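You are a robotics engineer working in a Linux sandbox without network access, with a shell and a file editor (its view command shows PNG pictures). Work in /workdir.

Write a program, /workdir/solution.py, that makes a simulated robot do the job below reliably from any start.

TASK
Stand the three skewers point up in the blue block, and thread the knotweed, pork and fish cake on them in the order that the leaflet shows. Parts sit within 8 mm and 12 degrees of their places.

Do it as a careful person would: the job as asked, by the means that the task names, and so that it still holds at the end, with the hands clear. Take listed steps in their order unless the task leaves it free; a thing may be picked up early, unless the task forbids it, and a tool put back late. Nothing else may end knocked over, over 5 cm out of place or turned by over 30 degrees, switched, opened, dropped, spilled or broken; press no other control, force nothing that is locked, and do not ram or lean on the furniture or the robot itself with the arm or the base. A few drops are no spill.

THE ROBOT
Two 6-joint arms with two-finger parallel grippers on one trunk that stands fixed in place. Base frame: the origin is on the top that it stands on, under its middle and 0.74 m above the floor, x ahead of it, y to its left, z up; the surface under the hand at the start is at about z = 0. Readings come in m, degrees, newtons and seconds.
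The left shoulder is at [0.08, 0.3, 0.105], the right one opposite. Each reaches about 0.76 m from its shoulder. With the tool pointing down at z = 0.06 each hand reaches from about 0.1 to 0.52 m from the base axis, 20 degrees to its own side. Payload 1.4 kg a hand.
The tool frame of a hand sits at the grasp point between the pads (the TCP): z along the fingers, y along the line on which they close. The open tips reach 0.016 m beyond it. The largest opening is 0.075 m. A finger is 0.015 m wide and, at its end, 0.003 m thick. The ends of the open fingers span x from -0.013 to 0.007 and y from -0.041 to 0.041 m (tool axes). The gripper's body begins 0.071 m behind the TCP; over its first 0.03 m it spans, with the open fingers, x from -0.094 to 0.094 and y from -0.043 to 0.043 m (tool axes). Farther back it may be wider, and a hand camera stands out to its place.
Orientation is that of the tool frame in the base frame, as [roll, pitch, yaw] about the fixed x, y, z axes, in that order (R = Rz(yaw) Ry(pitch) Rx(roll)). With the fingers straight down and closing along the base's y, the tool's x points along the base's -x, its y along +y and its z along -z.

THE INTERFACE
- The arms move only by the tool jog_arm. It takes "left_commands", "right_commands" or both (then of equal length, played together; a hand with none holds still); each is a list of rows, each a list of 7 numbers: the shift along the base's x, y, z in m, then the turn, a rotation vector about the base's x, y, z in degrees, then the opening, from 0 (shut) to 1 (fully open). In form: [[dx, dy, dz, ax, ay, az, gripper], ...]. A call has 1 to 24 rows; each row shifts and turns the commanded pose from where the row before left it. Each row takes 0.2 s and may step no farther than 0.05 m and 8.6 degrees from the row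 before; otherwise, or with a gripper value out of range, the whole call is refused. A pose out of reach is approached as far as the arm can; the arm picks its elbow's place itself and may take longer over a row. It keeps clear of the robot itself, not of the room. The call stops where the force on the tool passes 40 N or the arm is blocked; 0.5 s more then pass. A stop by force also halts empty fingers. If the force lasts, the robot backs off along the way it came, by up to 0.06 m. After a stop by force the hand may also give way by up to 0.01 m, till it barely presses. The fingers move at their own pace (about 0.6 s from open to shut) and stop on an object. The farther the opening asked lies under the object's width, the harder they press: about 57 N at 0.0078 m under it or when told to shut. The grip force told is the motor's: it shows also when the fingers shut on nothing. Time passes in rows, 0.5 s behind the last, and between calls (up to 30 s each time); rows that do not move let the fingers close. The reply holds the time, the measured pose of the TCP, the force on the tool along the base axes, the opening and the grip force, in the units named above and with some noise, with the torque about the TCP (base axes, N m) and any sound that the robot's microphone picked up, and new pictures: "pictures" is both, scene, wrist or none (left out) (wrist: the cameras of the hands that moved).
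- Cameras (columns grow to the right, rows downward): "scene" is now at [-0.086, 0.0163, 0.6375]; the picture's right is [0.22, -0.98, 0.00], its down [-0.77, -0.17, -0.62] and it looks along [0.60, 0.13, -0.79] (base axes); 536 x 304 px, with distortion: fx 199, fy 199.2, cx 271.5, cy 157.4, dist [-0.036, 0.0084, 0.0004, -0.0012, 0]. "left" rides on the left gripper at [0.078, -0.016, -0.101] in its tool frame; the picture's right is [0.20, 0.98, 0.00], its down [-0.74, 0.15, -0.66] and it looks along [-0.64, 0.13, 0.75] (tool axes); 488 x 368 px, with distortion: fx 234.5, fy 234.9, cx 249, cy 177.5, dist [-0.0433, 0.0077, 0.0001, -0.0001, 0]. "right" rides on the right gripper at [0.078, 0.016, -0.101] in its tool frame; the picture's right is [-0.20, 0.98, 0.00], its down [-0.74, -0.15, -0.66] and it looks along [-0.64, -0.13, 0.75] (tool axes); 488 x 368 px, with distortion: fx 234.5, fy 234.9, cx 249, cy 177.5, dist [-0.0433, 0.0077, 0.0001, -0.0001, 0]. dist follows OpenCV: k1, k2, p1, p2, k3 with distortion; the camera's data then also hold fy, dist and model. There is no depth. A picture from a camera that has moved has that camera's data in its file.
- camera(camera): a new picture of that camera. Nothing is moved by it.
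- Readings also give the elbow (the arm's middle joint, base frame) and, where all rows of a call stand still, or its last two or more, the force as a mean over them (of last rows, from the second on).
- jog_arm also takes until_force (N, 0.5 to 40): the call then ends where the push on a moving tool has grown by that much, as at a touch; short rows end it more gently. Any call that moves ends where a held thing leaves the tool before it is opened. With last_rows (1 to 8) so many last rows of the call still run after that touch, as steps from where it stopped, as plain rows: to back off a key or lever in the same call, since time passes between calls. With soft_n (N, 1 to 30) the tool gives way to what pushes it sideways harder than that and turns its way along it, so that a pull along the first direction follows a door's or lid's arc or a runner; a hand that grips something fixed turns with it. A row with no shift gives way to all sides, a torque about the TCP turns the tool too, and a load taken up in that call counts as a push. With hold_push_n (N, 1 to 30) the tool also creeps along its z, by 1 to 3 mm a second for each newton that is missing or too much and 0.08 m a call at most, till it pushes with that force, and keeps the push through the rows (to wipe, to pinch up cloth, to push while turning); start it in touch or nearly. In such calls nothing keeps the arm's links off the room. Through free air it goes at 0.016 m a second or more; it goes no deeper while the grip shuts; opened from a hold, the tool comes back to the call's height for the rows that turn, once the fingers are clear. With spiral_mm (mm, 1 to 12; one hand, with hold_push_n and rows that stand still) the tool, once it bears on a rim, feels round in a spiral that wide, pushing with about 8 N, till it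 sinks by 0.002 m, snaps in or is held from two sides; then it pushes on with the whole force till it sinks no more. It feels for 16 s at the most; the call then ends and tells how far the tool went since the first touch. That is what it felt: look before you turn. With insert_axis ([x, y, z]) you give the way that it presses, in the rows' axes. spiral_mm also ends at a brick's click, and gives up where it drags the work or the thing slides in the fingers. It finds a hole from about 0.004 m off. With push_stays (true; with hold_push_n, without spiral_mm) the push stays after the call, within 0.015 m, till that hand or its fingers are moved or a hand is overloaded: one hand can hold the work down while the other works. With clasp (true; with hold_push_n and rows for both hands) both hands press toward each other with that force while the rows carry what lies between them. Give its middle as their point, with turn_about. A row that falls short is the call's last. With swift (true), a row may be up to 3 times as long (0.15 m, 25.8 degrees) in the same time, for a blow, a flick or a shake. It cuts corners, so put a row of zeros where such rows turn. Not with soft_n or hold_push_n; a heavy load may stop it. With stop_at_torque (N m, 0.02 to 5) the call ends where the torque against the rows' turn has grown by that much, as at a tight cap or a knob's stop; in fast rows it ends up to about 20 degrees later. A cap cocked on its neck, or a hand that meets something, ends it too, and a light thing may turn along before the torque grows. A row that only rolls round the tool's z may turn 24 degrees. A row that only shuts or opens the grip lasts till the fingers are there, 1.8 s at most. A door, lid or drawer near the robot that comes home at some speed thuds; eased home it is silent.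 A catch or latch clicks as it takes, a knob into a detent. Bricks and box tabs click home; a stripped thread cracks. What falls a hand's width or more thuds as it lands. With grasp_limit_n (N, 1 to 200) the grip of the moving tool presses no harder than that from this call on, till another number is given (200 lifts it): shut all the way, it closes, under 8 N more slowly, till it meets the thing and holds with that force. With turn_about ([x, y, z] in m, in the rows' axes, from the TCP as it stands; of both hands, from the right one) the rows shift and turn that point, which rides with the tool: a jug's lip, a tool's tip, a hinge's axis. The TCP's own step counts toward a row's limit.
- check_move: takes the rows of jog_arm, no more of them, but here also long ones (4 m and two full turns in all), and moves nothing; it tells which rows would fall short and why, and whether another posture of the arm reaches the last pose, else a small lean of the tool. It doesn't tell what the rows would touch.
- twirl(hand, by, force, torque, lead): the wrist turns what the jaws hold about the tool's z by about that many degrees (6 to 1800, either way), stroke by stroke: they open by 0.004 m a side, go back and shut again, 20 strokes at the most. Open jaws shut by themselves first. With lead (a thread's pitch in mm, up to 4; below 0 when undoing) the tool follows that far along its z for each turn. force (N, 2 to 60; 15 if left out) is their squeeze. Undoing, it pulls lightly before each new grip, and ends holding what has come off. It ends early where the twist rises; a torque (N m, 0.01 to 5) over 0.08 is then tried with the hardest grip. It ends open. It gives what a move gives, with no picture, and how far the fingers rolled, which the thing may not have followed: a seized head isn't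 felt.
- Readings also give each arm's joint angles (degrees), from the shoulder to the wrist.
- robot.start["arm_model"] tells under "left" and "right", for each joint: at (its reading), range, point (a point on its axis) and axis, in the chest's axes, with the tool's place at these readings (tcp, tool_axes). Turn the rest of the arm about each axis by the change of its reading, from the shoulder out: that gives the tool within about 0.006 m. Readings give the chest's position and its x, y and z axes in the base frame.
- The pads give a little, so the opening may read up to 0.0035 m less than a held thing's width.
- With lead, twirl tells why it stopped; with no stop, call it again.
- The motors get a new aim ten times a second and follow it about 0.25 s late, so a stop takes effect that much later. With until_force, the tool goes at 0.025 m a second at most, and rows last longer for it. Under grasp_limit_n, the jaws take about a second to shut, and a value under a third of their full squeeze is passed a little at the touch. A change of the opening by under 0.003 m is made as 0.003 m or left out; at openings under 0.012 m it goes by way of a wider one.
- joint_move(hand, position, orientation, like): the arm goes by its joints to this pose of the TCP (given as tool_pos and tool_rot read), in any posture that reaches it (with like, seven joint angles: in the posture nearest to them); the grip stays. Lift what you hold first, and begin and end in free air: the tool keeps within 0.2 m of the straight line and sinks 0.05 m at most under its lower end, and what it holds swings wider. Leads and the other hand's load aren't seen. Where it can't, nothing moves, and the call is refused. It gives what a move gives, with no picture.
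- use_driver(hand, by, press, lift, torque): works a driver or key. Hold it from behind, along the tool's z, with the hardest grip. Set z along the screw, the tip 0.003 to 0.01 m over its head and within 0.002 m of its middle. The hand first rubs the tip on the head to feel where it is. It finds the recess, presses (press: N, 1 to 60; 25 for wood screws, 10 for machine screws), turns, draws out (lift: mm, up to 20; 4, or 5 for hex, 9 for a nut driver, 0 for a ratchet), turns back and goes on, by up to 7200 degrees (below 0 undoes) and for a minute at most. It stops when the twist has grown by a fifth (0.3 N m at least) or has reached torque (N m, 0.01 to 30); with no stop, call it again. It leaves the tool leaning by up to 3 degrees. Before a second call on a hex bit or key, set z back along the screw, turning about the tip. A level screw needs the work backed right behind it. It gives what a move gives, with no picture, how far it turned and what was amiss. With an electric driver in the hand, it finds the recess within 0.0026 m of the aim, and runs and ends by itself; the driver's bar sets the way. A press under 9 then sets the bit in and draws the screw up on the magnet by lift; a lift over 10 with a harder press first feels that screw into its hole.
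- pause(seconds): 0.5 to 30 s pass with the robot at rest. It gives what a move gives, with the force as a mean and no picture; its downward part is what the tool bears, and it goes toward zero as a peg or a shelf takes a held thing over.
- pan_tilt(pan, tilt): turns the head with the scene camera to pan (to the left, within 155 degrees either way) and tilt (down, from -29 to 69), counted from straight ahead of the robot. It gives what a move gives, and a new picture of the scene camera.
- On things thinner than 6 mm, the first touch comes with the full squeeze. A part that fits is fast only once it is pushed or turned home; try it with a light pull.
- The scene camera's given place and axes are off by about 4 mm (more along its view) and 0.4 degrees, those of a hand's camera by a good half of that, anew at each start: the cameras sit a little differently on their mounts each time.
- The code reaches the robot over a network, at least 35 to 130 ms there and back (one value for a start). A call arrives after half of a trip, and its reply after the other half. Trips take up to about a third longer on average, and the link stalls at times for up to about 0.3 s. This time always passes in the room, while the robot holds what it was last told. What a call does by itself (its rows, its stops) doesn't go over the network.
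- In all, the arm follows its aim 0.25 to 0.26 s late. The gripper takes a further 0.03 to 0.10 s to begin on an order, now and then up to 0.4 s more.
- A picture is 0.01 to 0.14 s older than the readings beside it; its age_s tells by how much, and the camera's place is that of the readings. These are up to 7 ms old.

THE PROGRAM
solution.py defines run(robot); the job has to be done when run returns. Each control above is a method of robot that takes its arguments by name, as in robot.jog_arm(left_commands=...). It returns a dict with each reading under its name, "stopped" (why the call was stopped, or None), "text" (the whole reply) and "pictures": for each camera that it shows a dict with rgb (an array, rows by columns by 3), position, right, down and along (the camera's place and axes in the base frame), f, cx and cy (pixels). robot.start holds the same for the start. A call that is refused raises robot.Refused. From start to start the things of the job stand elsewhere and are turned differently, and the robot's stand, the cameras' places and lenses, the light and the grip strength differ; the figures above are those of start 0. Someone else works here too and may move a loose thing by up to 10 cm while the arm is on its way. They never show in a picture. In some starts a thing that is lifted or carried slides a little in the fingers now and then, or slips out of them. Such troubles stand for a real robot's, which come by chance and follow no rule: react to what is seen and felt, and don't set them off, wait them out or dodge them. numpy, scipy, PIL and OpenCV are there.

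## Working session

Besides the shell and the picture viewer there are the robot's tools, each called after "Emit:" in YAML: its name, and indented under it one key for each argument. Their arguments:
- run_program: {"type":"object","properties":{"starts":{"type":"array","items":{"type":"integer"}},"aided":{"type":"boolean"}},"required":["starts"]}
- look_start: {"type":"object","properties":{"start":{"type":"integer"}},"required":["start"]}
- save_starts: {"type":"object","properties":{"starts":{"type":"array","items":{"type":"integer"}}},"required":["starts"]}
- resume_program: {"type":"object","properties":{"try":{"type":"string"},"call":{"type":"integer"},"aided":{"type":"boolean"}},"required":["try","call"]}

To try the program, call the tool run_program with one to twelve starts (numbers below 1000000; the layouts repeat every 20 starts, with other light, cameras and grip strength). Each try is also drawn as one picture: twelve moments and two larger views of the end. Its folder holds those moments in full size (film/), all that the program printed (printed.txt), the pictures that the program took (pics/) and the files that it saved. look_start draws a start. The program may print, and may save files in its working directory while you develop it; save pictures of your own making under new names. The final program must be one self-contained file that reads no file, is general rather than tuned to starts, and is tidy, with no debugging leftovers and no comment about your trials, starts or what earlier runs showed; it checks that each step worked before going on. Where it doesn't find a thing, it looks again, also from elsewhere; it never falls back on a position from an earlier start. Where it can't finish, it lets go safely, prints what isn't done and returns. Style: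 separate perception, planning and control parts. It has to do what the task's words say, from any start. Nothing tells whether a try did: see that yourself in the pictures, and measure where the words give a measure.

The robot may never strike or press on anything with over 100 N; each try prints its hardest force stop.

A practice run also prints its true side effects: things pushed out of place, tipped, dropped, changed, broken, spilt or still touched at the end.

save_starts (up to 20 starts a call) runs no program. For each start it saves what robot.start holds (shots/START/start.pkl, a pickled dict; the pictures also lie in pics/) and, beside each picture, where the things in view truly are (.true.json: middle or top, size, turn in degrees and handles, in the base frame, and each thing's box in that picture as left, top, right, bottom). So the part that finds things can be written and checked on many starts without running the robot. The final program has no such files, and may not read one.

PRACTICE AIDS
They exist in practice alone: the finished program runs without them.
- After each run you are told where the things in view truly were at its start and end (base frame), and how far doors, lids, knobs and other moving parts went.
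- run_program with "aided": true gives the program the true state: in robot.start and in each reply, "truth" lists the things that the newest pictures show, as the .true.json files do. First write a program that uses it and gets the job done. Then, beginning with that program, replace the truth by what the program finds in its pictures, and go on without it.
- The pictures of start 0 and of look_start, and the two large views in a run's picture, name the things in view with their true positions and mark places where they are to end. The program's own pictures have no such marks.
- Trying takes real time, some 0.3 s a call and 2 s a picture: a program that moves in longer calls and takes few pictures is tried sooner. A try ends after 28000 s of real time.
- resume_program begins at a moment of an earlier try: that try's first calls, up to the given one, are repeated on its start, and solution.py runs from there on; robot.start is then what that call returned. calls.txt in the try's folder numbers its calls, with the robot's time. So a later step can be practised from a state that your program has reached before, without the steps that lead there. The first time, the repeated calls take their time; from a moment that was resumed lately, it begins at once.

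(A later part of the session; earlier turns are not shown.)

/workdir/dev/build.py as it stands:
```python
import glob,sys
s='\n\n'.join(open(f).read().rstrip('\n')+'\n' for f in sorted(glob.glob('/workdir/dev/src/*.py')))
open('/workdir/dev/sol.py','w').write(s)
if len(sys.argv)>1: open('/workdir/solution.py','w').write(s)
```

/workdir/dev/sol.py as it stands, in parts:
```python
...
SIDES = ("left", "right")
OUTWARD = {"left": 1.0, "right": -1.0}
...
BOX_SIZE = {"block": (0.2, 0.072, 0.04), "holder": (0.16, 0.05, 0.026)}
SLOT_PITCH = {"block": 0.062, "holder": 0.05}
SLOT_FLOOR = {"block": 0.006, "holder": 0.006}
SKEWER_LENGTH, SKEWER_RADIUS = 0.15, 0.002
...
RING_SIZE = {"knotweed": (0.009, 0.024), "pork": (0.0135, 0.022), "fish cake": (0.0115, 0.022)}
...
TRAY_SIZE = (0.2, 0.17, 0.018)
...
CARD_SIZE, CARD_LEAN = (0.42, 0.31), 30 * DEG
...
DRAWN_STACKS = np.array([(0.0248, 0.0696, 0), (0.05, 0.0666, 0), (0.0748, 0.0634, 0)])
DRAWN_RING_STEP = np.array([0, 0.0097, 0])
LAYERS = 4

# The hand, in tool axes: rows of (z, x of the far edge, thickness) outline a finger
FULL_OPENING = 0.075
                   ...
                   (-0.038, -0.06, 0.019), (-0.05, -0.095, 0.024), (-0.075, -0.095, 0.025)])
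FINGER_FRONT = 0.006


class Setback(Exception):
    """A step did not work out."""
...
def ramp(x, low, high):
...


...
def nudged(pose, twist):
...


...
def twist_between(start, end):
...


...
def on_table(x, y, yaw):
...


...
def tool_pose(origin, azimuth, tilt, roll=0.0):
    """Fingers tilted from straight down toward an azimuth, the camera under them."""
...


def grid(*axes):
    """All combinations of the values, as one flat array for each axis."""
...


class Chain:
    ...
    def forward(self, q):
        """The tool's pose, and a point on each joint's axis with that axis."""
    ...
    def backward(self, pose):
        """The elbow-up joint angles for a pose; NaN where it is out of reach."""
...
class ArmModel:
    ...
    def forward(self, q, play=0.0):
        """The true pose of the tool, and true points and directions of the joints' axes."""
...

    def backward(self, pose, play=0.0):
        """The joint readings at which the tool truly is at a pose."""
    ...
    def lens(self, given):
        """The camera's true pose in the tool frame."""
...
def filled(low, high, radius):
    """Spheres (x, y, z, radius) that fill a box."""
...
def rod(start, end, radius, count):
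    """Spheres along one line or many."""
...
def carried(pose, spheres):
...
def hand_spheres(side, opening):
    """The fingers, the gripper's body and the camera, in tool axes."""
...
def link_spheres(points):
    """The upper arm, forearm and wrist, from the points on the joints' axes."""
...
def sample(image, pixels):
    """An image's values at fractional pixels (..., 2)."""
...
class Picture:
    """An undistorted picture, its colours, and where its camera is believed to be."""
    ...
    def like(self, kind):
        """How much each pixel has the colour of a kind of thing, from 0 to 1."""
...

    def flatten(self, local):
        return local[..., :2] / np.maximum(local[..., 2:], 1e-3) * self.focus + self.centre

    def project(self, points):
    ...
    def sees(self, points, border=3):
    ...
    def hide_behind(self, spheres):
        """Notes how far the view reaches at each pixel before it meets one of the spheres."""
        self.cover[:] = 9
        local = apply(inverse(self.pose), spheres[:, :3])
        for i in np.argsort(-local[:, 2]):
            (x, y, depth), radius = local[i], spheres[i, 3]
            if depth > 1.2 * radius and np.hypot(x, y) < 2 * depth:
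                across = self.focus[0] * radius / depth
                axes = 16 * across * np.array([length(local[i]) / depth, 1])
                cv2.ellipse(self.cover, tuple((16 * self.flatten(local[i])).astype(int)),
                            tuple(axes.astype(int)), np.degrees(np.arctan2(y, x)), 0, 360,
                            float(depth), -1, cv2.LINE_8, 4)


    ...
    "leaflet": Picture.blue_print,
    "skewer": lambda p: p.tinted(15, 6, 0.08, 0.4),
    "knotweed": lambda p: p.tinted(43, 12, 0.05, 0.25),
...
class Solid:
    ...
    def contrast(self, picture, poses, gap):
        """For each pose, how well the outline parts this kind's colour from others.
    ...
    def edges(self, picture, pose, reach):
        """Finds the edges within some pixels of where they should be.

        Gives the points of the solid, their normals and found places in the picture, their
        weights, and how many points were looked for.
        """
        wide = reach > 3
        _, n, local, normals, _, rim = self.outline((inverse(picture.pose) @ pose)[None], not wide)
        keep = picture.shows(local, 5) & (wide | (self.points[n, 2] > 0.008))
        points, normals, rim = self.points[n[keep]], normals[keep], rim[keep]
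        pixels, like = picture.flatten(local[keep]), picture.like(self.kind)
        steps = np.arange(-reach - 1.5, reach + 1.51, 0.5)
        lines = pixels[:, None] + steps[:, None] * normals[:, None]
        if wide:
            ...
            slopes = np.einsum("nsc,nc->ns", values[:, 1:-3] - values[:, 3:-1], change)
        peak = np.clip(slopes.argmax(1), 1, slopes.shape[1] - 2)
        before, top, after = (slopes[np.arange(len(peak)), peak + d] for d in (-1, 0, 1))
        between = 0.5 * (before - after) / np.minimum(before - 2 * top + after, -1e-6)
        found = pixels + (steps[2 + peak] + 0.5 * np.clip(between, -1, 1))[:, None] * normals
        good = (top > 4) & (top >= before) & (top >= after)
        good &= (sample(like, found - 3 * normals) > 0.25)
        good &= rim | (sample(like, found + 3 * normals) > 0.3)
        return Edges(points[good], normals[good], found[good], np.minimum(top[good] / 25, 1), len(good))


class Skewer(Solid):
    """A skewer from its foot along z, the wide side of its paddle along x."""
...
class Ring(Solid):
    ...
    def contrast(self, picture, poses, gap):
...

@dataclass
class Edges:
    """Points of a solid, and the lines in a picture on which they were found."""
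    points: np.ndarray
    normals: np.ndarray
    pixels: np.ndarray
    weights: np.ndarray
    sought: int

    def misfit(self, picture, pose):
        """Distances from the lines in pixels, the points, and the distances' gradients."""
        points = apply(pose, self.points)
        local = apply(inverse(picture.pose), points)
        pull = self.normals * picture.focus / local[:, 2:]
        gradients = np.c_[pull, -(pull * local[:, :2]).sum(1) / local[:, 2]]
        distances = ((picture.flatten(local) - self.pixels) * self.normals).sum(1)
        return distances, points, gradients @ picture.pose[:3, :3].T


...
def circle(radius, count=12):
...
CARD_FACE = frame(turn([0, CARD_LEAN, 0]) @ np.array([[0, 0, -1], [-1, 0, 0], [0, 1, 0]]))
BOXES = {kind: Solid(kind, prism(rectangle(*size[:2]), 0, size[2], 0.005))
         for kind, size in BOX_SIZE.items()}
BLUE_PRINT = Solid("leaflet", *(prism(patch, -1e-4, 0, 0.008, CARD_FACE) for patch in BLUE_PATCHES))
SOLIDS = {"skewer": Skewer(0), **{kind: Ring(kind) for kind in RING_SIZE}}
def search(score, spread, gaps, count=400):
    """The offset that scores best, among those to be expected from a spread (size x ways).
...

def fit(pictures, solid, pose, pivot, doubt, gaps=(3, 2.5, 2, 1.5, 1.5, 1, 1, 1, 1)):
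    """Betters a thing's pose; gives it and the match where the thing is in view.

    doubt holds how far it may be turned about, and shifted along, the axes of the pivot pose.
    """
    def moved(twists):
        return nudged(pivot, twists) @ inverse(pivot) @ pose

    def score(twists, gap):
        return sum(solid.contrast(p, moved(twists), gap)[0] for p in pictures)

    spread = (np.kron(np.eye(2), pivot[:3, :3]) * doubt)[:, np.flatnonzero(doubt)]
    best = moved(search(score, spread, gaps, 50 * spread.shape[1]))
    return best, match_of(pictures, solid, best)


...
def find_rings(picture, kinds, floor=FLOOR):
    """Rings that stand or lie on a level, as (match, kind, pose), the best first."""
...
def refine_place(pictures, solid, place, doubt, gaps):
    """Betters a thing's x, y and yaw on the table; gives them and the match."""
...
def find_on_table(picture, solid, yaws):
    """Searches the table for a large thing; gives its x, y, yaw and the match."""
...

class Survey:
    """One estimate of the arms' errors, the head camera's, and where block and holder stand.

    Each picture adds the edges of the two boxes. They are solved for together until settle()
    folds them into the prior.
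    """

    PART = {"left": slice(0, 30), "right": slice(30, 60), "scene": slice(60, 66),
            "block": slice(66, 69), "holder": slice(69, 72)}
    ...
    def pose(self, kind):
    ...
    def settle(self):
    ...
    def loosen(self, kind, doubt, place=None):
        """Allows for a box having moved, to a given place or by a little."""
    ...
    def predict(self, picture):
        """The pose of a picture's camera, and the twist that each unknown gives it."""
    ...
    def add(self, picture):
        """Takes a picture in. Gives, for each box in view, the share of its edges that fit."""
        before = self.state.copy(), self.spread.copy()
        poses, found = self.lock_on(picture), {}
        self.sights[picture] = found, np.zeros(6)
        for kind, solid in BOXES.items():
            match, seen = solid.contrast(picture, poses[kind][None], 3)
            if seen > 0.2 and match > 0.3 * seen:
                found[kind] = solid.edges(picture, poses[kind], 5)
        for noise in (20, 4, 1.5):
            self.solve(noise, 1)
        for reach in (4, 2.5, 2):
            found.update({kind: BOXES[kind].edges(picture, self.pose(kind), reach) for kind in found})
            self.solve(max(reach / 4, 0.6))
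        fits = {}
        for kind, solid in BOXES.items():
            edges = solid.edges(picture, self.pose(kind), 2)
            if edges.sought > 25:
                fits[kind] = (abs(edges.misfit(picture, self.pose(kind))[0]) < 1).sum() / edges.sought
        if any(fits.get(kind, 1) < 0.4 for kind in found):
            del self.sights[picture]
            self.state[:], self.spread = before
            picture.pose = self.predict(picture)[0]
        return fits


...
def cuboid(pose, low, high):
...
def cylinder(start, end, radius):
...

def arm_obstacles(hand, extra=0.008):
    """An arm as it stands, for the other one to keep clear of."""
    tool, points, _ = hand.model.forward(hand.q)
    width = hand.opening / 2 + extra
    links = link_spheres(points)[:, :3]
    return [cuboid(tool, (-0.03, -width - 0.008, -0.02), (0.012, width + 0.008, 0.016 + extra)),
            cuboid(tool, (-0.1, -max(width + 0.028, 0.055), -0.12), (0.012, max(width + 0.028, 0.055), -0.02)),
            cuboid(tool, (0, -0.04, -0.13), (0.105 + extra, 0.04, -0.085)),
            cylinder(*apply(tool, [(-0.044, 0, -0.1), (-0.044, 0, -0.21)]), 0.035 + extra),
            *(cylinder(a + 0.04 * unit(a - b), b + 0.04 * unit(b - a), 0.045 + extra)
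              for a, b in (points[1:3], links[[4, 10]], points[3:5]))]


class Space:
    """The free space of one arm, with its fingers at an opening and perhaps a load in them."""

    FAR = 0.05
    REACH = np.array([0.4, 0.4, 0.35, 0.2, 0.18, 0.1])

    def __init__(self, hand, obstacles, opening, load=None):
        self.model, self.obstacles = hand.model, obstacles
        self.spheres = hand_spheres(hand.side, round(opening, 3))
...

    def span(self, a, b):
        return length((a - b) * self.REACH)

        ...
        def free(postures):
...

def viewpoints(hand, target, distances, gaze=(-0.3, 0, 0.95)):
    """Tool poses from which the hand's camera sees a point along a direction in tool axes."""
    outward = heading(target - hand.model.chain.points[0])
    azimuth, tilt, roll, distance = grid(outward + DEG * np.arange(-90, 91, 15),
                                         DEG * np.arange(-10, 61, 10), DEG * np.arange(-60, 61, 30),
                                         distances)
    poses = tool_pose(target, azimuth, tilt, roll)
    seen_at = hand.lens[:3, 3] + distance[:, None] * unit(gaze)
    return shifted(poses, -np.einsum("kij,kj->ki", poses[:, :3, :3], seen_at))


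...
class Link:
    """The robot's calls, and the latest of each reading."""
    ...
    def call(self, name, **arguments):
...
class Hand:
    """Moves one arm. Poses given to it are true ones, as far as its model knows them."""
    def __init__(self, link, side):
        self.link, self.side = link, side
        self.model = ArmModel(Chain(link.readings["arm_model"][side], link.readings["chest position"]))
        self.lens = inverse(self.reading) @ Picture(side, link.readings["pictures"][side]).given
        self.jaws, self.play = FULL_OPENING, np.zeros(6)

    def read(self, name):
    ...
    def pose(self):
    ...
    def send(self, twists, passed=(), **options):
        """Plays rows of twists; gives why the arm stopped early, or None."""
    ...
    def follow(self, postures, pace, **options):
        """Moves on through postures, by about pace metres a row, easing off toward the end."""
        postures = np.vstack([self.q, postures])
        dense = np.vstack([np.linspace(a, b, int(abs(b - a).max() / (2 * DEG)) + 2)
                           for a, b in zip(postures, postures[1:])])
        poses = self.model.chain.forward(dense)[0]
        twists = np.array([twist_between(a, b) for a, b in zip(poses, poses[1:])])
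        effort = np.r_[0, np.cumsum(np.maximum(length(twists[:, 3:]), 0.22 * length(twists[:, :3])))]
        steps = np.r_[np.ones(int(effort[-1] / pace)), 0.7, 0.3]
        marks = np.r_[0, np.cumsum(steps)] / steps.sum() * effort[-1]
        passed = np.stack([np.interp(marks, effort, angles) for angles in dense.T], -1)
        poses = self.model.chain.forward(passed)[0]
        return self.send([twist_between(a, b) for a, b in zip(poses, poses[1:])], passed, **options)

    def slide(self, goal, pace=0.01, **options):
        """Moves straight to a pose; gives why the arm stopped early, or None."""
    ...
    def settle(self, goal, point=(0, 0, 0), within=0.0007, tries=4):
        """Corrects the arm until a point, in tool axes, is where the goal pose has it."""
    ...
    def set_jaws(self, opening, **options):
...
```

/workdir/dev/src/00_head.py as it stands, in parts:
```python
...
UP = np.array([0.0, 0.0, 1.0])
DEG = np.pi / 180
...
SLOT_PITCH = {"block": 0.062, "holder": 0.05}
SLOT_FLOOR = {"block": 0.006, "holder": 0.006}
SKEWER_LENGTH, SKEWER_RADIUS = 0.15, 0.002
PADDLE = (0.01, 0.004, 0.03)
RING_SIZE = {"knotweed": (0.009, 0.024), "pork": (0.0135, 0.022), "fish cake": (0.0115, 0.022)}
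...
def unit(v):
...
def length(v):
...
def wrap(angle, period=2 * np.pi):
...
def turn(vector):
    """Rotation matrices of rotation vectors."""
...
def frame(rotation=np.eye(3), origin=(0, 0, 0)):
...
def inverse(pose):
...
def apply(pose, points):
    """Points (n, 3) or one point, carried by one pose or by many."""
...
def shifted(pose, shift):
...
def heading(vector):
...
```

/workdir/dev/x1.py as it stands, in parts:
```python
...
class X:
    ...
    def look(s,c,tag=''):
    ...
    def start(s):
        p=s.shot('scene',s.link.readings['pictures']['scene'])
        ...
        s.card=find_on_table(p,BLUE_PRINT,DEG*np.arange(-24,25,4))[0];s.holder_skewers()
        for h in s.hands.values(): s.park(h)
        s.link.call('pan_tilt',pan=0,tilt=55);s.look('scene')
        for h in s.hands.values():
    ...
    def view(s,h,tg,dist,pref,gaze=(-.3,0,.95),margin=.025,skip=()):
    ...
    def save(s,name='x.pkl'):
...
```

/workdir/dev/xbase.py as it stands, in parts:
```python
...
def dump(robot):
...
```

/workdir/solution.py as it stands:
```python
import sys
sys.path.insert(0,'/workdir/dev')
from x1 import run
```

View /workdir/tmp/m.png

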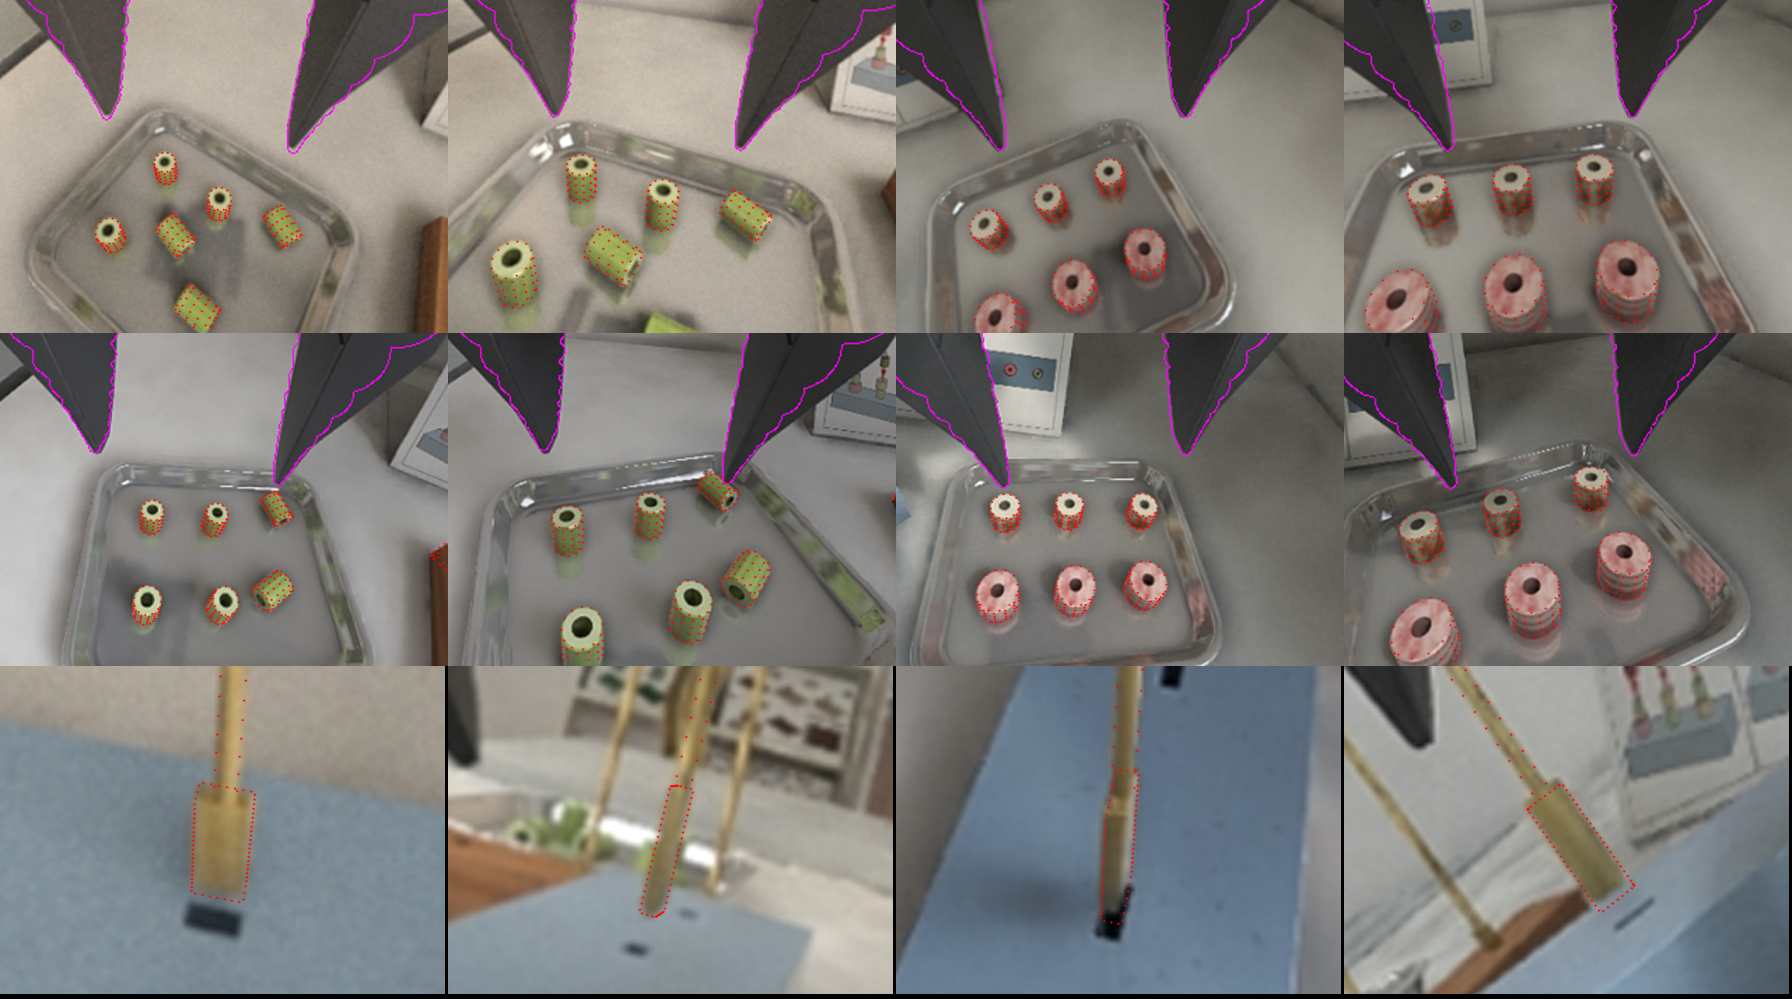

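```bash
cd /workdir && sed -i 's/PADDLE = (0.01, 0.004, 0.03)/PADDLE = (0.01, 0.004, 0.028)/' dev/src/00_head.py && python3 dev/build.py && cat > dev/x2.py <<'E'
from x1 import *
import x1,os
def restore(robot):
    st=os.getcwd().split('start')[-1].split('_')[0]
    x=pickle.load(open(f'/workdir/runs/006_start{st}/x.pkl','rb'));x.link.robot=robot;x.pics=[]
    for k,h in x.hands.items(): h.model.errors=x.S.state[x.S.PART[k]]
    x.S.settle();return x
def run(robot):
    x=restore(robot);L,R=x.hands['left'],x.hands['right'];G=x.G
    p=x.look('left');tg=x.slot[:3,3]+[0,0,.05];d0=unit((tg-p.eye)*[1,1,0])
    x.view(R,tg,[.16,.2,.25],lambda d,V:-abs(d@d0)-2*abs(d[:,2]+.55)-2*length(tg-V[:,:3,3]),gaze=(-.35,0,.9))
    def measure(tag):
        nonlocal G
        P=[x.look('left',tag),x.look('right',tag)];T=L.pose
        K,m=fit(P,SOLIDS['skewer'],T@inverse(G),T,[.7*DEG,2*DEG,2*DEG,.002,.0007,.002]);G=inverse(K)@T
        for p in P: p.K=K
        B=x.S.pose('block');k=inverse(B)@K
        print(tag,round(m,2),'foot',k[:3,3]*1000,'lean',np.degrees(k[:2,2]),'spin',round(np.degrees(wrap(heading(k[:3,0]),np.pi)),1),'F',L.read('wrist_force'));return K
    def goal(K,z):
        B=x.S.pose('block');fl=np.pi*(K[:3,0]@B[:3,0]<0);return B@frame(turn(UP*fl),[0,0,z])@G
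    K=measure('a')
    for i in range(3):
        g=goal(K,.043);L.settle(g,inverse(G)[:3,3],.0003,5);K=measure('b')
    for z in(.04,.036,.032):
        st=L.slide(goal(K,z),.002);print(st,(apply(L.pose,inverse(G)[:3,3]))[2]*1000);K=measure('c')
    if K[2,3]>.037:
        L.slide(goal(K,.041),.002)
        r=x.link.call('jog_arm',left_commands=[[0,0,0,0,0,0,0]]*4,hold_push_n=8,spiral_mm=4,insert_axis=[0,0,-1]);print(r['text'][:600]);K=measure('spiral')
    st=L.slide(goal(K,0.002),.003,until_force=8);print(st);K=measure('d')
    L.set_jaws(.03);x.look('right','open');L.slide(shifted(L.pose,[0,0,.065]));x.look('right','up');x.look('left','up')
    x.save()
E
sed -i 's/from x1/from x2/' solution.py
```

```text
(no output)
```

Emit:
resume_program:
  try: "006_start1"
  call: 66

```text
start 1: the program ran to its end; ended at 151 s after 42 calls; force stops 0; side effects: none; picture: runs/007_start1/film.png
truly, at the start (base frame, m): blue skewer block middle [0.354, 0.057, 0.02], turned -99.0 degrees; bamboo skewer middle [0.267, 0.207, 0.081], turned -91.0 degrees; bamboo skewer middle [0.317, 0.206, 0.081], turned -91.0 degrees; bamboo skewer middle [0.367, 0.206, 0.081], turned -91.0 degrees; pork roll middle [0.278, -0.148, 0.012], turned -90.0 degrees; pork roll middle [0.278, -0.2, 0.012], turned -90.0 degrees; knotweed ring middle [0.299, 0.395, 0.01], turned 70.0 degrees; knotweed ring middle [0.267, 0.361, 0.01], turned 87.0 degrees; fish cake ring middle [0.342, -0.148, 0.012], turned -90.0 degrees; knotweed ring middle [0.34, 0.429, 0.013], turned -96.0 degrees; pork roll middle [0.278, -0.252, 0.012], turned -90.0 degrees; fish cake ring middle [0.342, -0.2, 0.012], turned -90.0 degrees; knotweed ring middle [0.334, 0.377, 0.013], turned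 -96.0 degrees; fish cake ring middle [0.342, -0.252, 0.012], turned -90.0 degrees; knotweed ring middle [0.343, 0.328, 0.01], turned 67.0 degrees; skewer holder middle [0.319, 0.206, 0.013], turned -91.0 degrees
truly, at the end (base frame, m): blue skewer block middle [0.354, 0.057, 0.02], turned -99.0 degrees; bamboo skewer middle [0.353, 0.057, 0.084], turned -104.0 degrees; bamboo skewer middle [0.317, 0.206, 0.081], turned -91.0 degrees; bamboo skewer middle [0.367, 0.205, 0.081], turned -91.0 degrees; pork roll middle [0.278, -0.148, 0.012], turned -90.0 degrees; knotweed ring middle [0.276, 0.436, 0.013], turned -96.0 degrees; pork roll middle [0.278, -0.2, 0.012], turned -90.0 degrees; knotweed ring middle [0.299, 0.395, 0.01], turned 70.0 degrees; knotweed ring middle [0.267, 0.361, 0.01], turned 87.0 degrees; fish cake ring middle [0.342, -0.148, 0.012], turned -90.0 degrees; knotweed ring middle [0.34, 0.429, 0.013], turned -96.0 degrees; pork roll middle [0.278, -0.252, 0.012], turned -90.0 degrees; fish cake ring middle [0.342, -0.2, 0.012], turned -90.0 degrees; knotweed ring middle [0.334, 0.377, 0.013], turned -96.0 degrees; fish cake ring middle [0.342, -0.252, 0.012], turned -90.0 degrees; knotweed ring middle [0.343, 0.328, 0.01], turned 67.0 degrees
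a 0.62 foot [-0.89 -1.54 48.82] lean [0.07 2.68] spin 1.3 F [0.5, -0.3, -0.1]
b 0.63 foot [ 1.05  0.57 45.57] lean [-0.41 -0.56] spin 0.3 F [-0.4, 0.5, -0.6]
b 0.63 foot [-0.99 -1.55 44.83] lean [0.2  0.63] spin 1.9 F [-0.5, 0.1, -0.6]
b 0.64 foot [-0.36  0.02 41.84] lean [-0.05 -0.45] spin 1.8 F [-0.3, -0.2, -1.3]
None 40.64940600783086
c 0.65 foot [ 0.45  0.44 40.63] lean [ 0.13 -0.28] spin 1.4 F [0.0, -2.0, 0.9]
None 35.48986655436673
c 0.6 foot [-0.19  0.13 35.65] lean [-0.    0.19] spin 0.7 F [2.1, -2.0, 1.4]
None 33.67607146768122
c 0.59 foot [-0.08  0.38 33.33] lean [ 0.02 -0.17] spin 0.3 F [0.3, -1.2, 1.9]
None
d 0.43 foot [-0.61 -1.45  8.84] lean [0.4  1.71] spin 0.5 F [0.9, -0.6, 5.7]
```

Emit:
resume_program:
  try: "006_start2"
  call: 63

```text
start 2: the program ran to its end; ended at 136 s after 42 calls; force stops 0; side effects: none; picture: runs/008_start2/film.png
truly, at the start (base frame, m): blue skewer block middle [0.291, -0.023, 0.02], turned -43.0 degrees; bamboo skewer middle [0.25, 0.149, 0.081], turned -99.0 degrees; bamboo skewer middle [0.299, 0.141, 0.081], turned -99.0 degrees; bamboo skewer middle [0.348, 0.133, 0.081], turned -99.0 degrees; pork roll middle [0.276, -0.199, 0.012], turned -85.0 degrees; knotweed ring middle [0.25, 0.37, 0.013], turned -69.0 degrees; pork roll middle [0.28, -0.251, 0.012], turned -85.0 degrees; knotweed ring middle [0.269, 0.321, 0.013], turned -69.0 degrees; knotweed ring middle [0.294, 0.288, 0.01], turned 28.0 degrees; fish cake ring middle [0.34, -0.194, 0.012], turned -85.0 degrees; knotweed ring middle [0.31, 0.393, 0.013], turned -69.0 degrees; pork roll middle [0.285, -0.303, 0.012], turned -85.0 degrees; fish cake ring middle [0.344, -0.245, 0.012], turned -85.0 degrees; knotweed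 ring middle [0.329, 0.345, 0.013], turned -69.0 degrees; fish cake ring middle [0.346, -0.309, 0.012], turned 90.0 degrees; knotweed ring middle [0.363, 0.296, 0.01], turned 81.0 degrees
truly, at the end (base frame, m): blue skewer block middle [0.291, -0.023, 0.02], turned -43.0 degrees; bamboo skewer middle [0.29, -0.025, 0.084], turned -47.0 degrees; bamboo skewer middle [0.299, 0.141, 0.081], turned -99.0 degrees; bamboo skewer middle [0.348, 0.133, 0.081], turned -99.0 degrees; pork roll middle [0.276, -0.199, 0.012], turned -85.0 degrees; knotweed ring middle [0.25, 0.37, 0.013], turned -69.0 degrees; pork roll middle [0.28, -0.251, 0.012], turned -85.0 degrees; knotweed ring middle [0.269, 0.321, 0.013], turned -69.0 degrees; knotweed ring middle [0.294, 0.288, 0.01], turned 28.0 degrees; fish cake ring middle [0.34, -0.194, 0.012], turned -85.0 degrees; knotweed ring middle [0.31, 0.393, 0.013], turned -69.0 degrees; pork roll middle [0.285, -0.303, 0.012], turned -85.0 degrees; fish cake ring middle [0.344, -0.245, 0.012], turned -85.0 degrees; knotweed ring middle [0.329, 0.345, 0.013], turned -69.0 degrees; fish cake ring middle [0.346, -0.309, 0.012], turned 90.0 degrees; knotweed ring middle [0.363, 0.296, 0.01], turned 81.0 degrees
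a 0.65 foot [ 1.97  0.28 49.11] lean [-0.22 -0.51] spin 2.2 F [0.6, 0.1, 0.5]
b 0.65 foot [-0.28  0.44 45.28] lean [0.34 0.02] spin 0.8 F [0.1, 1.0, 0.2]
b 0.6 foot [ 0.39  0.91 42.2 ] lean [-0.07 -1.2 ] spin 1.6 F [-0.3, 0.8, -0.6]
b 0.6 foot [ 0.71  0.31 41.67] lean [-0.01  0.06] spin 0.4 F [-0.8, 0.0, -0.6]
None 42.20720371199287
c 0.59 foot [ 0.05  0.45 41.27] lean [0.13 0.01] spin 0.0 F [0.3, -0.3, 0.0]
None 37.97388778123728
c 0.59 foot [-0.93  1.43 40.87] lean [ 0.36 -0.12] spin -0.1 F [-0.3, 0.5, 0.6]
None 31.58497127967029
c 0.54 foot [-0.57  0.58 31.45] lean [-0.17 -0.11] spin -0.4 F [0.2, 0.4, 0.8]
None
d 0.44 foot [-0.79  0.25 11.29] lean [ 0.63 -0.16] spin -0.9 F [0.4, 0.3, 5.4]
```

```bash
cd /workdir && python3 - <<'E'
s=open('dev/x2.py').read()
a=s.index("    for i in range(3):");b=s.index("    st=L.slide(goal(K,0.002)")
s=s[:a]+'''    for off,push,sp in(((.002,.0015),8,4),((-.001,-.002),4,3),((.0025,0),5,4)):
        B=x.S.pose('block');L.slide(goal(K,.046));g=shifted(goal(K,.043),B[:3,:2]@off);L.settle(g,inverse(G)[:3,3],.0004,4);K=measure('b')
        t=x.link.readings['time_s']
        r=x.link.call('jog_arm',left_commands=[[0,0,0,0,0,0,0]]*4,hold_push_n=push,spiral_mm=sp,insert_axis=[0,0,-1]);print(r['stopped'],r['time_s']-t,{k:v for k,v in r.items() if k not in robot.start and k not in('text',)});K=measure('spiral')
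        print(x.S.state[66:69]*1000)
        L.slide(shifted(L.pose,UP*(.047-K[2,3])),.005);K=measure('out')
    x.save()
'''
open('dev/x3.py','w').write(s)
E
sed -i 's/from x2/from x3/' solution.py; sed -i 's/"block": 0.006, "holder": 0.006/"block": 0.009, "holder": 0.006/' dev/src/00_head.py; python3 dev/build.py
```

```text
(no output)
```

Emit:
resume_program:
  try: "006_start2"
  call: 63

```text
start 2: the program ran to its end; ended at 177 s after 43 calls; force stops 0; side effects: ks skewer0 is still touched; picture: runs/009_start2/film.png
truly, at the start (base frame, m): blue skewer block middle [0.291, -0.023, 0.02], turned -43.0 degrees; bamboo skewer middle [0.25, 0.149, 0.081], turned -99.0 degrees; bamboo skewer middle [0.299, 0.141, 0.081], turned -99.0 degrees; bamboo skewer middle [0.348, 0.133, 0.081], turned -99.0 degrees; pork roll middle [0.276, -0.199, 0.012], turned -85.0 degrees; knotweed ring middle [0.25, 0.37, 0.013], turned -69.0 degrees; pork roll middle [0.28, -0.251, 0.012], turned -85.0 degrees; knotweed ring middle [0.269, 0.321, 0.013], turned -69.0 degrees; knotweed ring middle [0.294, 0.288, 0.01], turned 28.0 degrees; fish cake ring middle [0.34, -0.194, 0.012], turned -85.0 degrees; knotweed ring middle [0.31, 0.393, 0.013], turned -69.0 degrees; pork roll middle [0.285, -0.303, 0.012], turned -85.0 degrees; fish cake ring middle [0.344, -0.245, 0.012], turned -85.0 degrees; knotweed ring middle [0.329, 0.345, 0.013], turned -69.0 degrees; fish cake ring middle [0.346, -0.309, 0.012], turned 90.0 degrees; knotweed ring middle [0.363, 0.296, 0.01], turned 81.0 degrees
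truly, at the end (base frame, m): blue skewer block middle [0.291, -0.023, 0.02], turned -43.0 degrees; bamboo skewer middle [0.29, -0.025, 0.118], turned -45.0 degrees; bamboo skewer middle [0.299, 0.141, 0.081], turned -99.0 degrees; bamboo skewer middle [0.348, 0.133, 0.081], turned -99.0 degrees; pork roll middle [0.276, -0.199, 0.012], turned -85.0 degrees; knotweed ring middle [0.25, 0.37, 0.013], turned -69.0 degrees; pork roll middle [0.28, -0.251, 0.012], turned -85.0 degrees; knotweed ring middle [0.269, 0.321, 0.013], turned -69.0 degrees; knotweed ring middle [0.294, 0.288, 0.01], turned 28.0 degrees; fish cake ring middle [0.34, -0.194, 0.012], turned -85.0 degrees; knotweed ring middle [0.31, 0.393, 0.013], turned -69.0 degrees; pork roll middle [0.285, -0.303, 0.012], turned -85.0 degrees; fish cake ring middle [0.344, -0.245, 0.012], turned -85.0 degrees; knotweed ring middle [0.329, 0.345, 0.013], turned -69.0 degrees; fish cake ring middle [0.346, -0.309, 0.012], turned 90.0 degrees; knotweed ring middle [0.363, 0.296, 0.01], turned 81.0 degrees
a 0.63 foot [ 1.45  0.11 48.33] lean [ 0.28 -0.37] spin 1.7 F [1.1, -0.2, 0.0]
b 0.61 foot [ 2.6   2.67 43.33] lean [ 0.32 -1.26] spin 1.4 F [0.6, 0.9, 0.3]
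None 18.299999999999997 {'left_mean force': [-0.44, 0.77, 9.33], 'right_mean force': [-0.47, 0.28, -0.07], "left joints allow a turn about the tool's z of": [130.0, -110.0], 'the left tool went since the first touch': [-0.0005, -0.0005, -0.0005]}
spiral 0.59 foot [-1.01  4.4  42.08] lean [ 2.3  -1.96] spin 1.3 F [0.8, -0.5, 9.6]
[ 300.42  -25.11 2390.22]
out 0.6 foot [-0.85  4.44 43.1 ] lean [ 2.03 -1.92] spin 1.9 F [-1.0, 3.0, 3.9]
b 0.58 foot [-0.42  4.08 42.77] lean [-0.23 -0.83] spin -0.5 F [0.9, -1.6, 6.7]
stopped in row 4 (left hand): it sank and bears again, or is held from two sides; the commanded pose is now the measured one 18.69999999999999 {'left_mean force': [0.03, -1.74, 5.8], 'right_mean force': [-0.31, 0.25, 0.06], "left joints allow a turn about the tool's z of": [130.0, -110.0], 'the left tool went since the first touch': [0.0006, 0.0012, -0.0309], 'stopped in row 4 (left hand)': 'it sank and bears again, or is held from two sides; the commanded pose is now the measured one'}
spiral 0.44 foot [-0.27  1.14 13.11] lean [0.07 0.04] spin -0.2 F [-0.4, 1.0, 0.0]
[ 300.38  -25.18 2390.34]
out 0.61 foot [ 0.82  0.56 43.9 ] lean [-0.68  0.29] spin -0.8 F [-0.4, 1.4, -1.5]
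b 0.6 foot [ 2.43  0.12 43.03] lean [ 0.16 -0.01] spin 0.1 F [-1.0, 2.6, -1.3]
stopped in row 4 (left hand): it sank and bears again, or is held from two sides; the commanded pose is now the measured one 10.300000000000011 {'left_mean force': [-0.5, -0.13, 5.2], 'right_mean force': [-0.11, 0.14, 0.24], "left joints allow a turn about the tool's z of": [130.0, -110.0], 'the left tool went since the first touch': [0.0029, -0.002, -0.03], 'stopped in row 4 (left hand)': 'it sank and bears again, or is held from two sides; the commanded pose is now the measured one'}
spiral 0.44 foot [-0.17  1.07 12.45] lean [-0.28 -0.76] spin -0.1 F [-0.6, 0.2, 0.2]
[ 300.33  -25.24 2390.1 ]
out 0.61 foot [-0.14  0.85 45.62] lean [-0.58 -0.73] spin -0.5 F [-0.6, 0.8, -1.1]
```

```bash
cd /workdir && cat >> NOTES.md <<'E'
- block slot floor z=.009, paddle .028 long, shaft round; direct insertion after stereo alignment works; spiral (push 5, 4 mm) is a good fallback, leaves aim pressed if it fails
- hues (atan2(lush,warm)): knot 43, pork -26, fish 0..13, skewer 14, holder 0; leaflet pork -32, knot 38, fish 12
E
python3 - <<'E'
s=open('dev/src/10_vision.py').read()
s=s.replace("float(depth), -1, cv2.LINE_8, 4)","float(depth + radius), -1, cv2.LINE_8, 4)").replace("np.argsort(-local[:, 2]):","np.argsort(-local[:, 2] - spheres[:, 3]):")
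s=s.replace('''    def flatten(self, local):''','''    def glitter(self):
        slopes = [cv2.Sobel(self.tones.mean(-1), cv2.CV_32F, *order) for order in ((1, 0), (0, 1))]
        return cv2.GaussianBlur(ramp(np.hypot(*slopes), 0.1, 0.5), (0, 0), 1)

    def flatten(self, local):''')
s=s.replace('''    "skewer": lambda''','''    "tray": Picture.glitter,
    "skewer": lambda''')
s=s.replace('''class Survey:''','''def find_heap(picture, kind):
    """Roughly where most of a kind's colour lies on the table."""
    spots = np.stack(grid(np.arange(0.05, 0.55, 0.004), np.arange(-0.6, 0.6, 0.004), [0.015]), -1)
    colour = sample(picture.like(kind), picture.project(spots)) ** 2 * picture.sees(spots)
    amount = cv2.GaussianBlur(colour.reshape(125, -1), (0, 0), 12, borderType=cv2.BORDER_CONSTANT)
    return spots[amount.argmax()]


def find_tray(pictures, middle):
    """The pose of the tray near a point, from the glitter along its rim."""
    def rim(inset):
        half, run = np.array(TRAY_SIZE[:2]) / 2 - inset, np.linspace(-0.75, 0.75, 9)
        sides = np.r_[np.c_[grid(run, [-1, 1])].T, np.c_[grid([-1, 1], run)].T] * half
        return np.c_[sides, np.full(len(sides), TRAY_SIZE[2] - 0.002)]

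    def score(offsets, gap):
        poses, total = on_table(*(start + offsets).T), 0
        for picture in pictures:
            on, off = (apply(poses, rim(inset)) for inset in (0.004, -0.003 - 0.004 * gap))
            step = np.subtract(*(sample(picture.like("tray"), picture.project(p)) for p in (on, off)))
            total += (step * picture.sees(on) * picture.sees(off)).mean(1)
        return total

    start = np.r_[middle[:2], np.pi / 2]
    return on_table(*start + search(score, np.diag([0.02, 0.02, 15 * DEG]), (3, 3, 2, 2, 1, 1), 600))


def drawn_rings(card):
    """Where the leaflet draws the rings of the finished stacks, stack by stack from below."""
    spots = DRAWN_STACKS[:, None] + np.arange(LAYERS)[:, None] * DRAWN_RING_STEP
    return apply(card @ CARD_FACE, spots.reshape(-1, 3))


def read_leaflet(picture, card):
    """The kinds of ring on each skewer from below, or None if the drawing is not clear."""
    spots = drawn_rings(card)
    warm, lush = (sample(tint, picture.project(spots)) for tint in (picture.warm, picture.lush))
    off = abs(np.degrees(np.arctan2(lush, warm))[:, None] - list(DRAWN_HUES.values()))
    if not picture.sees(spots).all() or off.min(1).max() > 11 or np.hypot(warm, lush).min() < 0.18:
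        return None
    return np.array(list(DRAWN_HUES))[off.argmin(1)].reshape(-1, LAYERS).tolist()


class Survey:''')
a=s.index('        fits = {}\n')
s=s[:a]+'''        fits = {}
        for kind, solid in BOXES.items():
            match, seen = solid.contrast(picture, self.pose(kind)[None], 2)
            if seen > 0.3 or kind in found:
                fits[kind] = match[0] / max(seen[0], 0.1)
        if any(fits[kind] < 0.25 for kind in found):
            del self.sights[picture]
            self.state[:], self.spread = before
            picture.pose = self.predict(picture)[0]
        return fits
'''
s=s.replace("for each box in view, the share of its edges that fit","for each box in view, how well its outline matches")
s=s.replace('''        Gives the points of the solid, their normals and found places in the picture, their
        weights, and how many points were looked for.
        """''','''        """''').replace('''where they should be.

        """''','''where they should be."""''').replace(", 1), len(good))",", 1))").replace("    sought: int\n","")
open('dev/src/10_vision.py','w').write(s)
s=open('dev/src/00_head.py').read()
s=s.replace("LAYERS = 4\n",'DRAWN_HUES = {"knotweed": 39, "pork": -32, "fish cake": 12}\nLAYERS = 4\n')
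s=s.replace("FINGER_FRONT = 0.006\n","FINGER_FRONT = 0.006\nPAD = np.array([-0.003, 0, 0.008])\n")
open('dev/src/00_head.py','w').write(s)
s=open('dev/src/30_plan.py').read()
a=s.index('def arm_obstacles');b=s.index('class Space')
s=s[:a]+'''def arm_obstacles(hand, posture, opening):
    """An arm in a posture, for the other one to keep clear of."""
    tool, points, _ = hand.model.forward(posture)
    tips, roots = opening / 2 + 0.012, max(opening / 2 + 0.028, 0.05)
    bones = (points[1:3], link_spheres(points)[[4, 10], :3], points[3:5])
    return [cuboid(tool, (-0.04, -tips, -0.02), (0.008, tips, 0.018)),
            cuboid(tool, (-0.1, -roots, -0.12), (0.008, roots, -0.02)),
            cuboid(tool, (0, -0.04, -0.13), (0.105, 0.04, -0.085)),
            cylinder(*apply(tool, [(-0.044, 0, -0.1), (-0.044, 0, -0.21)]), 0.04),
            *(cylinder(a + 0.04 * unit(a - b), b + 0.04 * unit(b - a), 0.05) for a, b in bones)]


def fixed_obstacles(world):
    """The table, the head's post, the bounds of the working area and all large things."""
    room, card = np.eye(4), world.card
    trays = list(world.trays.values())
    left, right = (max([0.49] + [way * tray[1, 3] + 0.25 for tray in trays]) for way in (1, -1))
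    top = 0 if len(trays) == len(HEAP_KINDS) else 0.028
    found = [cuboid(room, (-1, -1, -1), (1, 1, top)), cylinder((0, 0, 0), (0, 0, 0.7), 0.055),
             cuboid(room, (-1, left, 0), (1, 1, 1)), cuboid(room, (-1, -1, 0), (1, -right, 1)),
             cuboid(room, (card[0, 3] + 0.22, -1, 0), (1, 1, 1)),
             cuboid(card @ CARD_FACE, (-CARD_SIZE[0] / 2 - 0.005, 0, -0.04),
                    (CARD_SIZE[0] / 2 + 0.005, CARD_SIZE[1], 0.006))]
    for kind, (x, y, z) in BOX_SIZE.items():
        found.append(cuboid(world.carrier(kind), (-x / 2, -y / 2, 0), (x / 2, y / 2, z)))
    for tray, quarter in itertools.product(trays, range(4)):
        x, y = np.roll(TRAY_SIZE[:2], quarter) / 2
        found.append(cuboid(tray @ on_table(0, 0, quarter * np.pi / 2), (x - 0.01, -y, 0),
                            (x, y, TRAY_SIZE[2])))
    return found


def obstacles(world, skip=()):
    """All but the robot and what it holds."""
    found = fixed_obstacles(world)
    for thing in world.things:
        if thing.on not in SIDES and thing not in skip:
            ends, radius = thing.extent()
            found.append(cylinder(*apply(world.pose(thing), ends), radius))
    return found


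'''+s[b:]
s=s.replace('''    def span(self''','''    def gaps_above(self, poses, heights):
        """The least gap for each pose, raised by each of the heights in turn."""
        least = np.full(len(poses), self.FAR)
        for height in heights:
            open_ = least > 0
            least[open_] = np.minimum(least[open_], self.gaps(shifted(poses[open_], UP * height)))
        return least

    def span(self''').replace("    def span(self, a, b):\n        return length((a - b) * self.REACH)","    @classmethod\n    def span(cls, a, b):\n        return length((a - b) * cls.REACH)")
a=s.index('def viewpoints')
s=s[:a]+'''def transit_space(world, hand, extra=()):
    """The space in which an arm travels: with its load, and with the other arm where it is."""
    other, held, load = world.other(hand), world.held(hand), None
    if held:
        ends, radius = held.extent()
        load = rod(*apply(held.local, ends), radius, int(length(ends[1] - ends[0]) / 0.008) + 1)
    around = obstacles(world) + arm_obstacles(other, other.q, other.opening) + list(extra)
    return Space(hand, around, max(hand.opening, hand.jaws), load)


def strain(hand, poses):
    """A small cost for postures near the joints' limits or far from the present one."""
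    postures = np.nan_to_num(hand.model.backward(poses))
    return 0.006 * ramp(-hand.model.room(postures), -20 * DEG, 0) + 0.004 * Space.span(postures, hand.q)


def rest_pose(world, hand):
    """A pose high over the arm's own side, clear of the middle of the table."""
    way = OUTWARD[hand.side]
    x, y, z, azimuth = grid([0.24, 0.28], [0.31, 0.35, 0.39], [0.21, 0.25, 0.29], DEG * np.arange(0, 31, 10))
    poses = tool_pose(np.c_[x, way * y, z], way * azimuth, 15 * DEG + 3.5 * (z - 0.19))
    return poses[(transit_space(world, hand).gaps(poses) + 0.03 * y - 0.02 * z).argmax()]


def viewpoints(world, hand, target, distances, margin, gazes=(0.3,), extra=()):
    """Free tool poses that show a point to the hand's camera; also the camera's places.

    A gaze is the angle from the tool's z, toward the fingers, at which the point is seen.
    """
    outward = heading(target - hand.model.chain.points[0])
    azimuth, tilt, roll, distance, gaze = grid(
        outward + DEG * np.arange(-90, 91, 15), DEG * np.arange(-10, 61, 10),
        DEG * np.arange(-60, 61, 30), distances, gazes)
    poses = tool_pose(target, azimuth, tilt, roll)
    seen_at = hand.lens[:3, 3] + distance[:, None] * np.c_[-np.sin(gaze), 0 * gaze, np.cos(gaze)]
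    poses = shifted(poses, -np.einsum("kij,kj->ki", poses[:, :3, :3], seen_at))
    poses = poses[transit_space(world, hand, extra).gaps(poses) >= margin]
    if not len(poses):
        raise Setback("there is no free place to look from")
    return poses, apply(poses, hand.lens[:3, 3])


def share_in_sight(eyes, points, spheres):
    """For each eye, the share of the points that no sphere hides."""
    shares = np.zeros(len(eyes))
    for point in points:
        offsets, rays = spheres[:, :3] - point, unit(eyes - point)
        ahead = rays @ offsets.T
        cut = (offsets ** 2).sum(1) - ahead ** 2 < spheres[:, 3] ** 2
        shares += ~(cut & (ahead > spheres[:, 3]) & (ahead < length(eyes - point)[:, None])).any(1)
    return shares / len(points)


def plan_view(world, hand, points, distance, direction, tried=()):
    """A pose that shows some points, along a direction if it can, unlike the tried eyes."""
    target = np.mean(points, 0)
    poses, eyes = viewpoints(world, hand, target, distance * np.array([0.85, 1, 1.2]), 0.025)
    rating = unit(target - eyes) @ unit(direction) - abs(length(target - eyes) / distance - 1)
    rating += share_in_sight(eyes, points, world.spheres(hand)) - 20 * strain(hand, poses)
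    for eye in tried:
        rating -= ramp(-length(eyes - eye), -0.12, 0)
    return poses[rating.argmax()]


def plan_watch(world, hand, worker_poses, points):
    """A pose from which one hand's camera sees the other's work from the side."""
    worker = world.other(hand)
    postures, opening = worker.model.backward(worker_poses), worker.opening + 0.02
    extra = [part for q in postures for part in arm_obstacles(worker, q, opening)]
    target = np.mean(points, 0)
    poses, eyes = viewpoints(world, hand, target, [0.18, 0.22, 0.27], 0.022, (0.35, 0.55), extra)
    hiding = np.vstack([carried(worker_poses[0], hand_spheres(worker.side, round(worker.opening, 3))),
                        world.thing_spheres(SIDES)])
    sight = unit(target - eyes)
    own = unit((target - apply(worker_poses[0], worker.lens[:3, 3])) * [1, 1, 0])
    across = abs(np.cross(unit(sight * [1, 1, 0]), own)[:, 2])
    rating = 2 * share_in_sight(eyes, points, hiding) + 1.5 * np.minimum(across, 0.85)
    rating -= 3 * length(target - eyes) + 1.5 * abs(sight[:, 2] + 0.5) + 50 * strain(hand, poses)
    return poses[rating.argmax()]


@dataclass
class Pick:
    """How to take a thing: the tool's pose in its frame, the opening and the height to come from."""
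    rating: float
    hand: "Hand"
    thing: Thing
    grasp: np.ndarray
    opening: float
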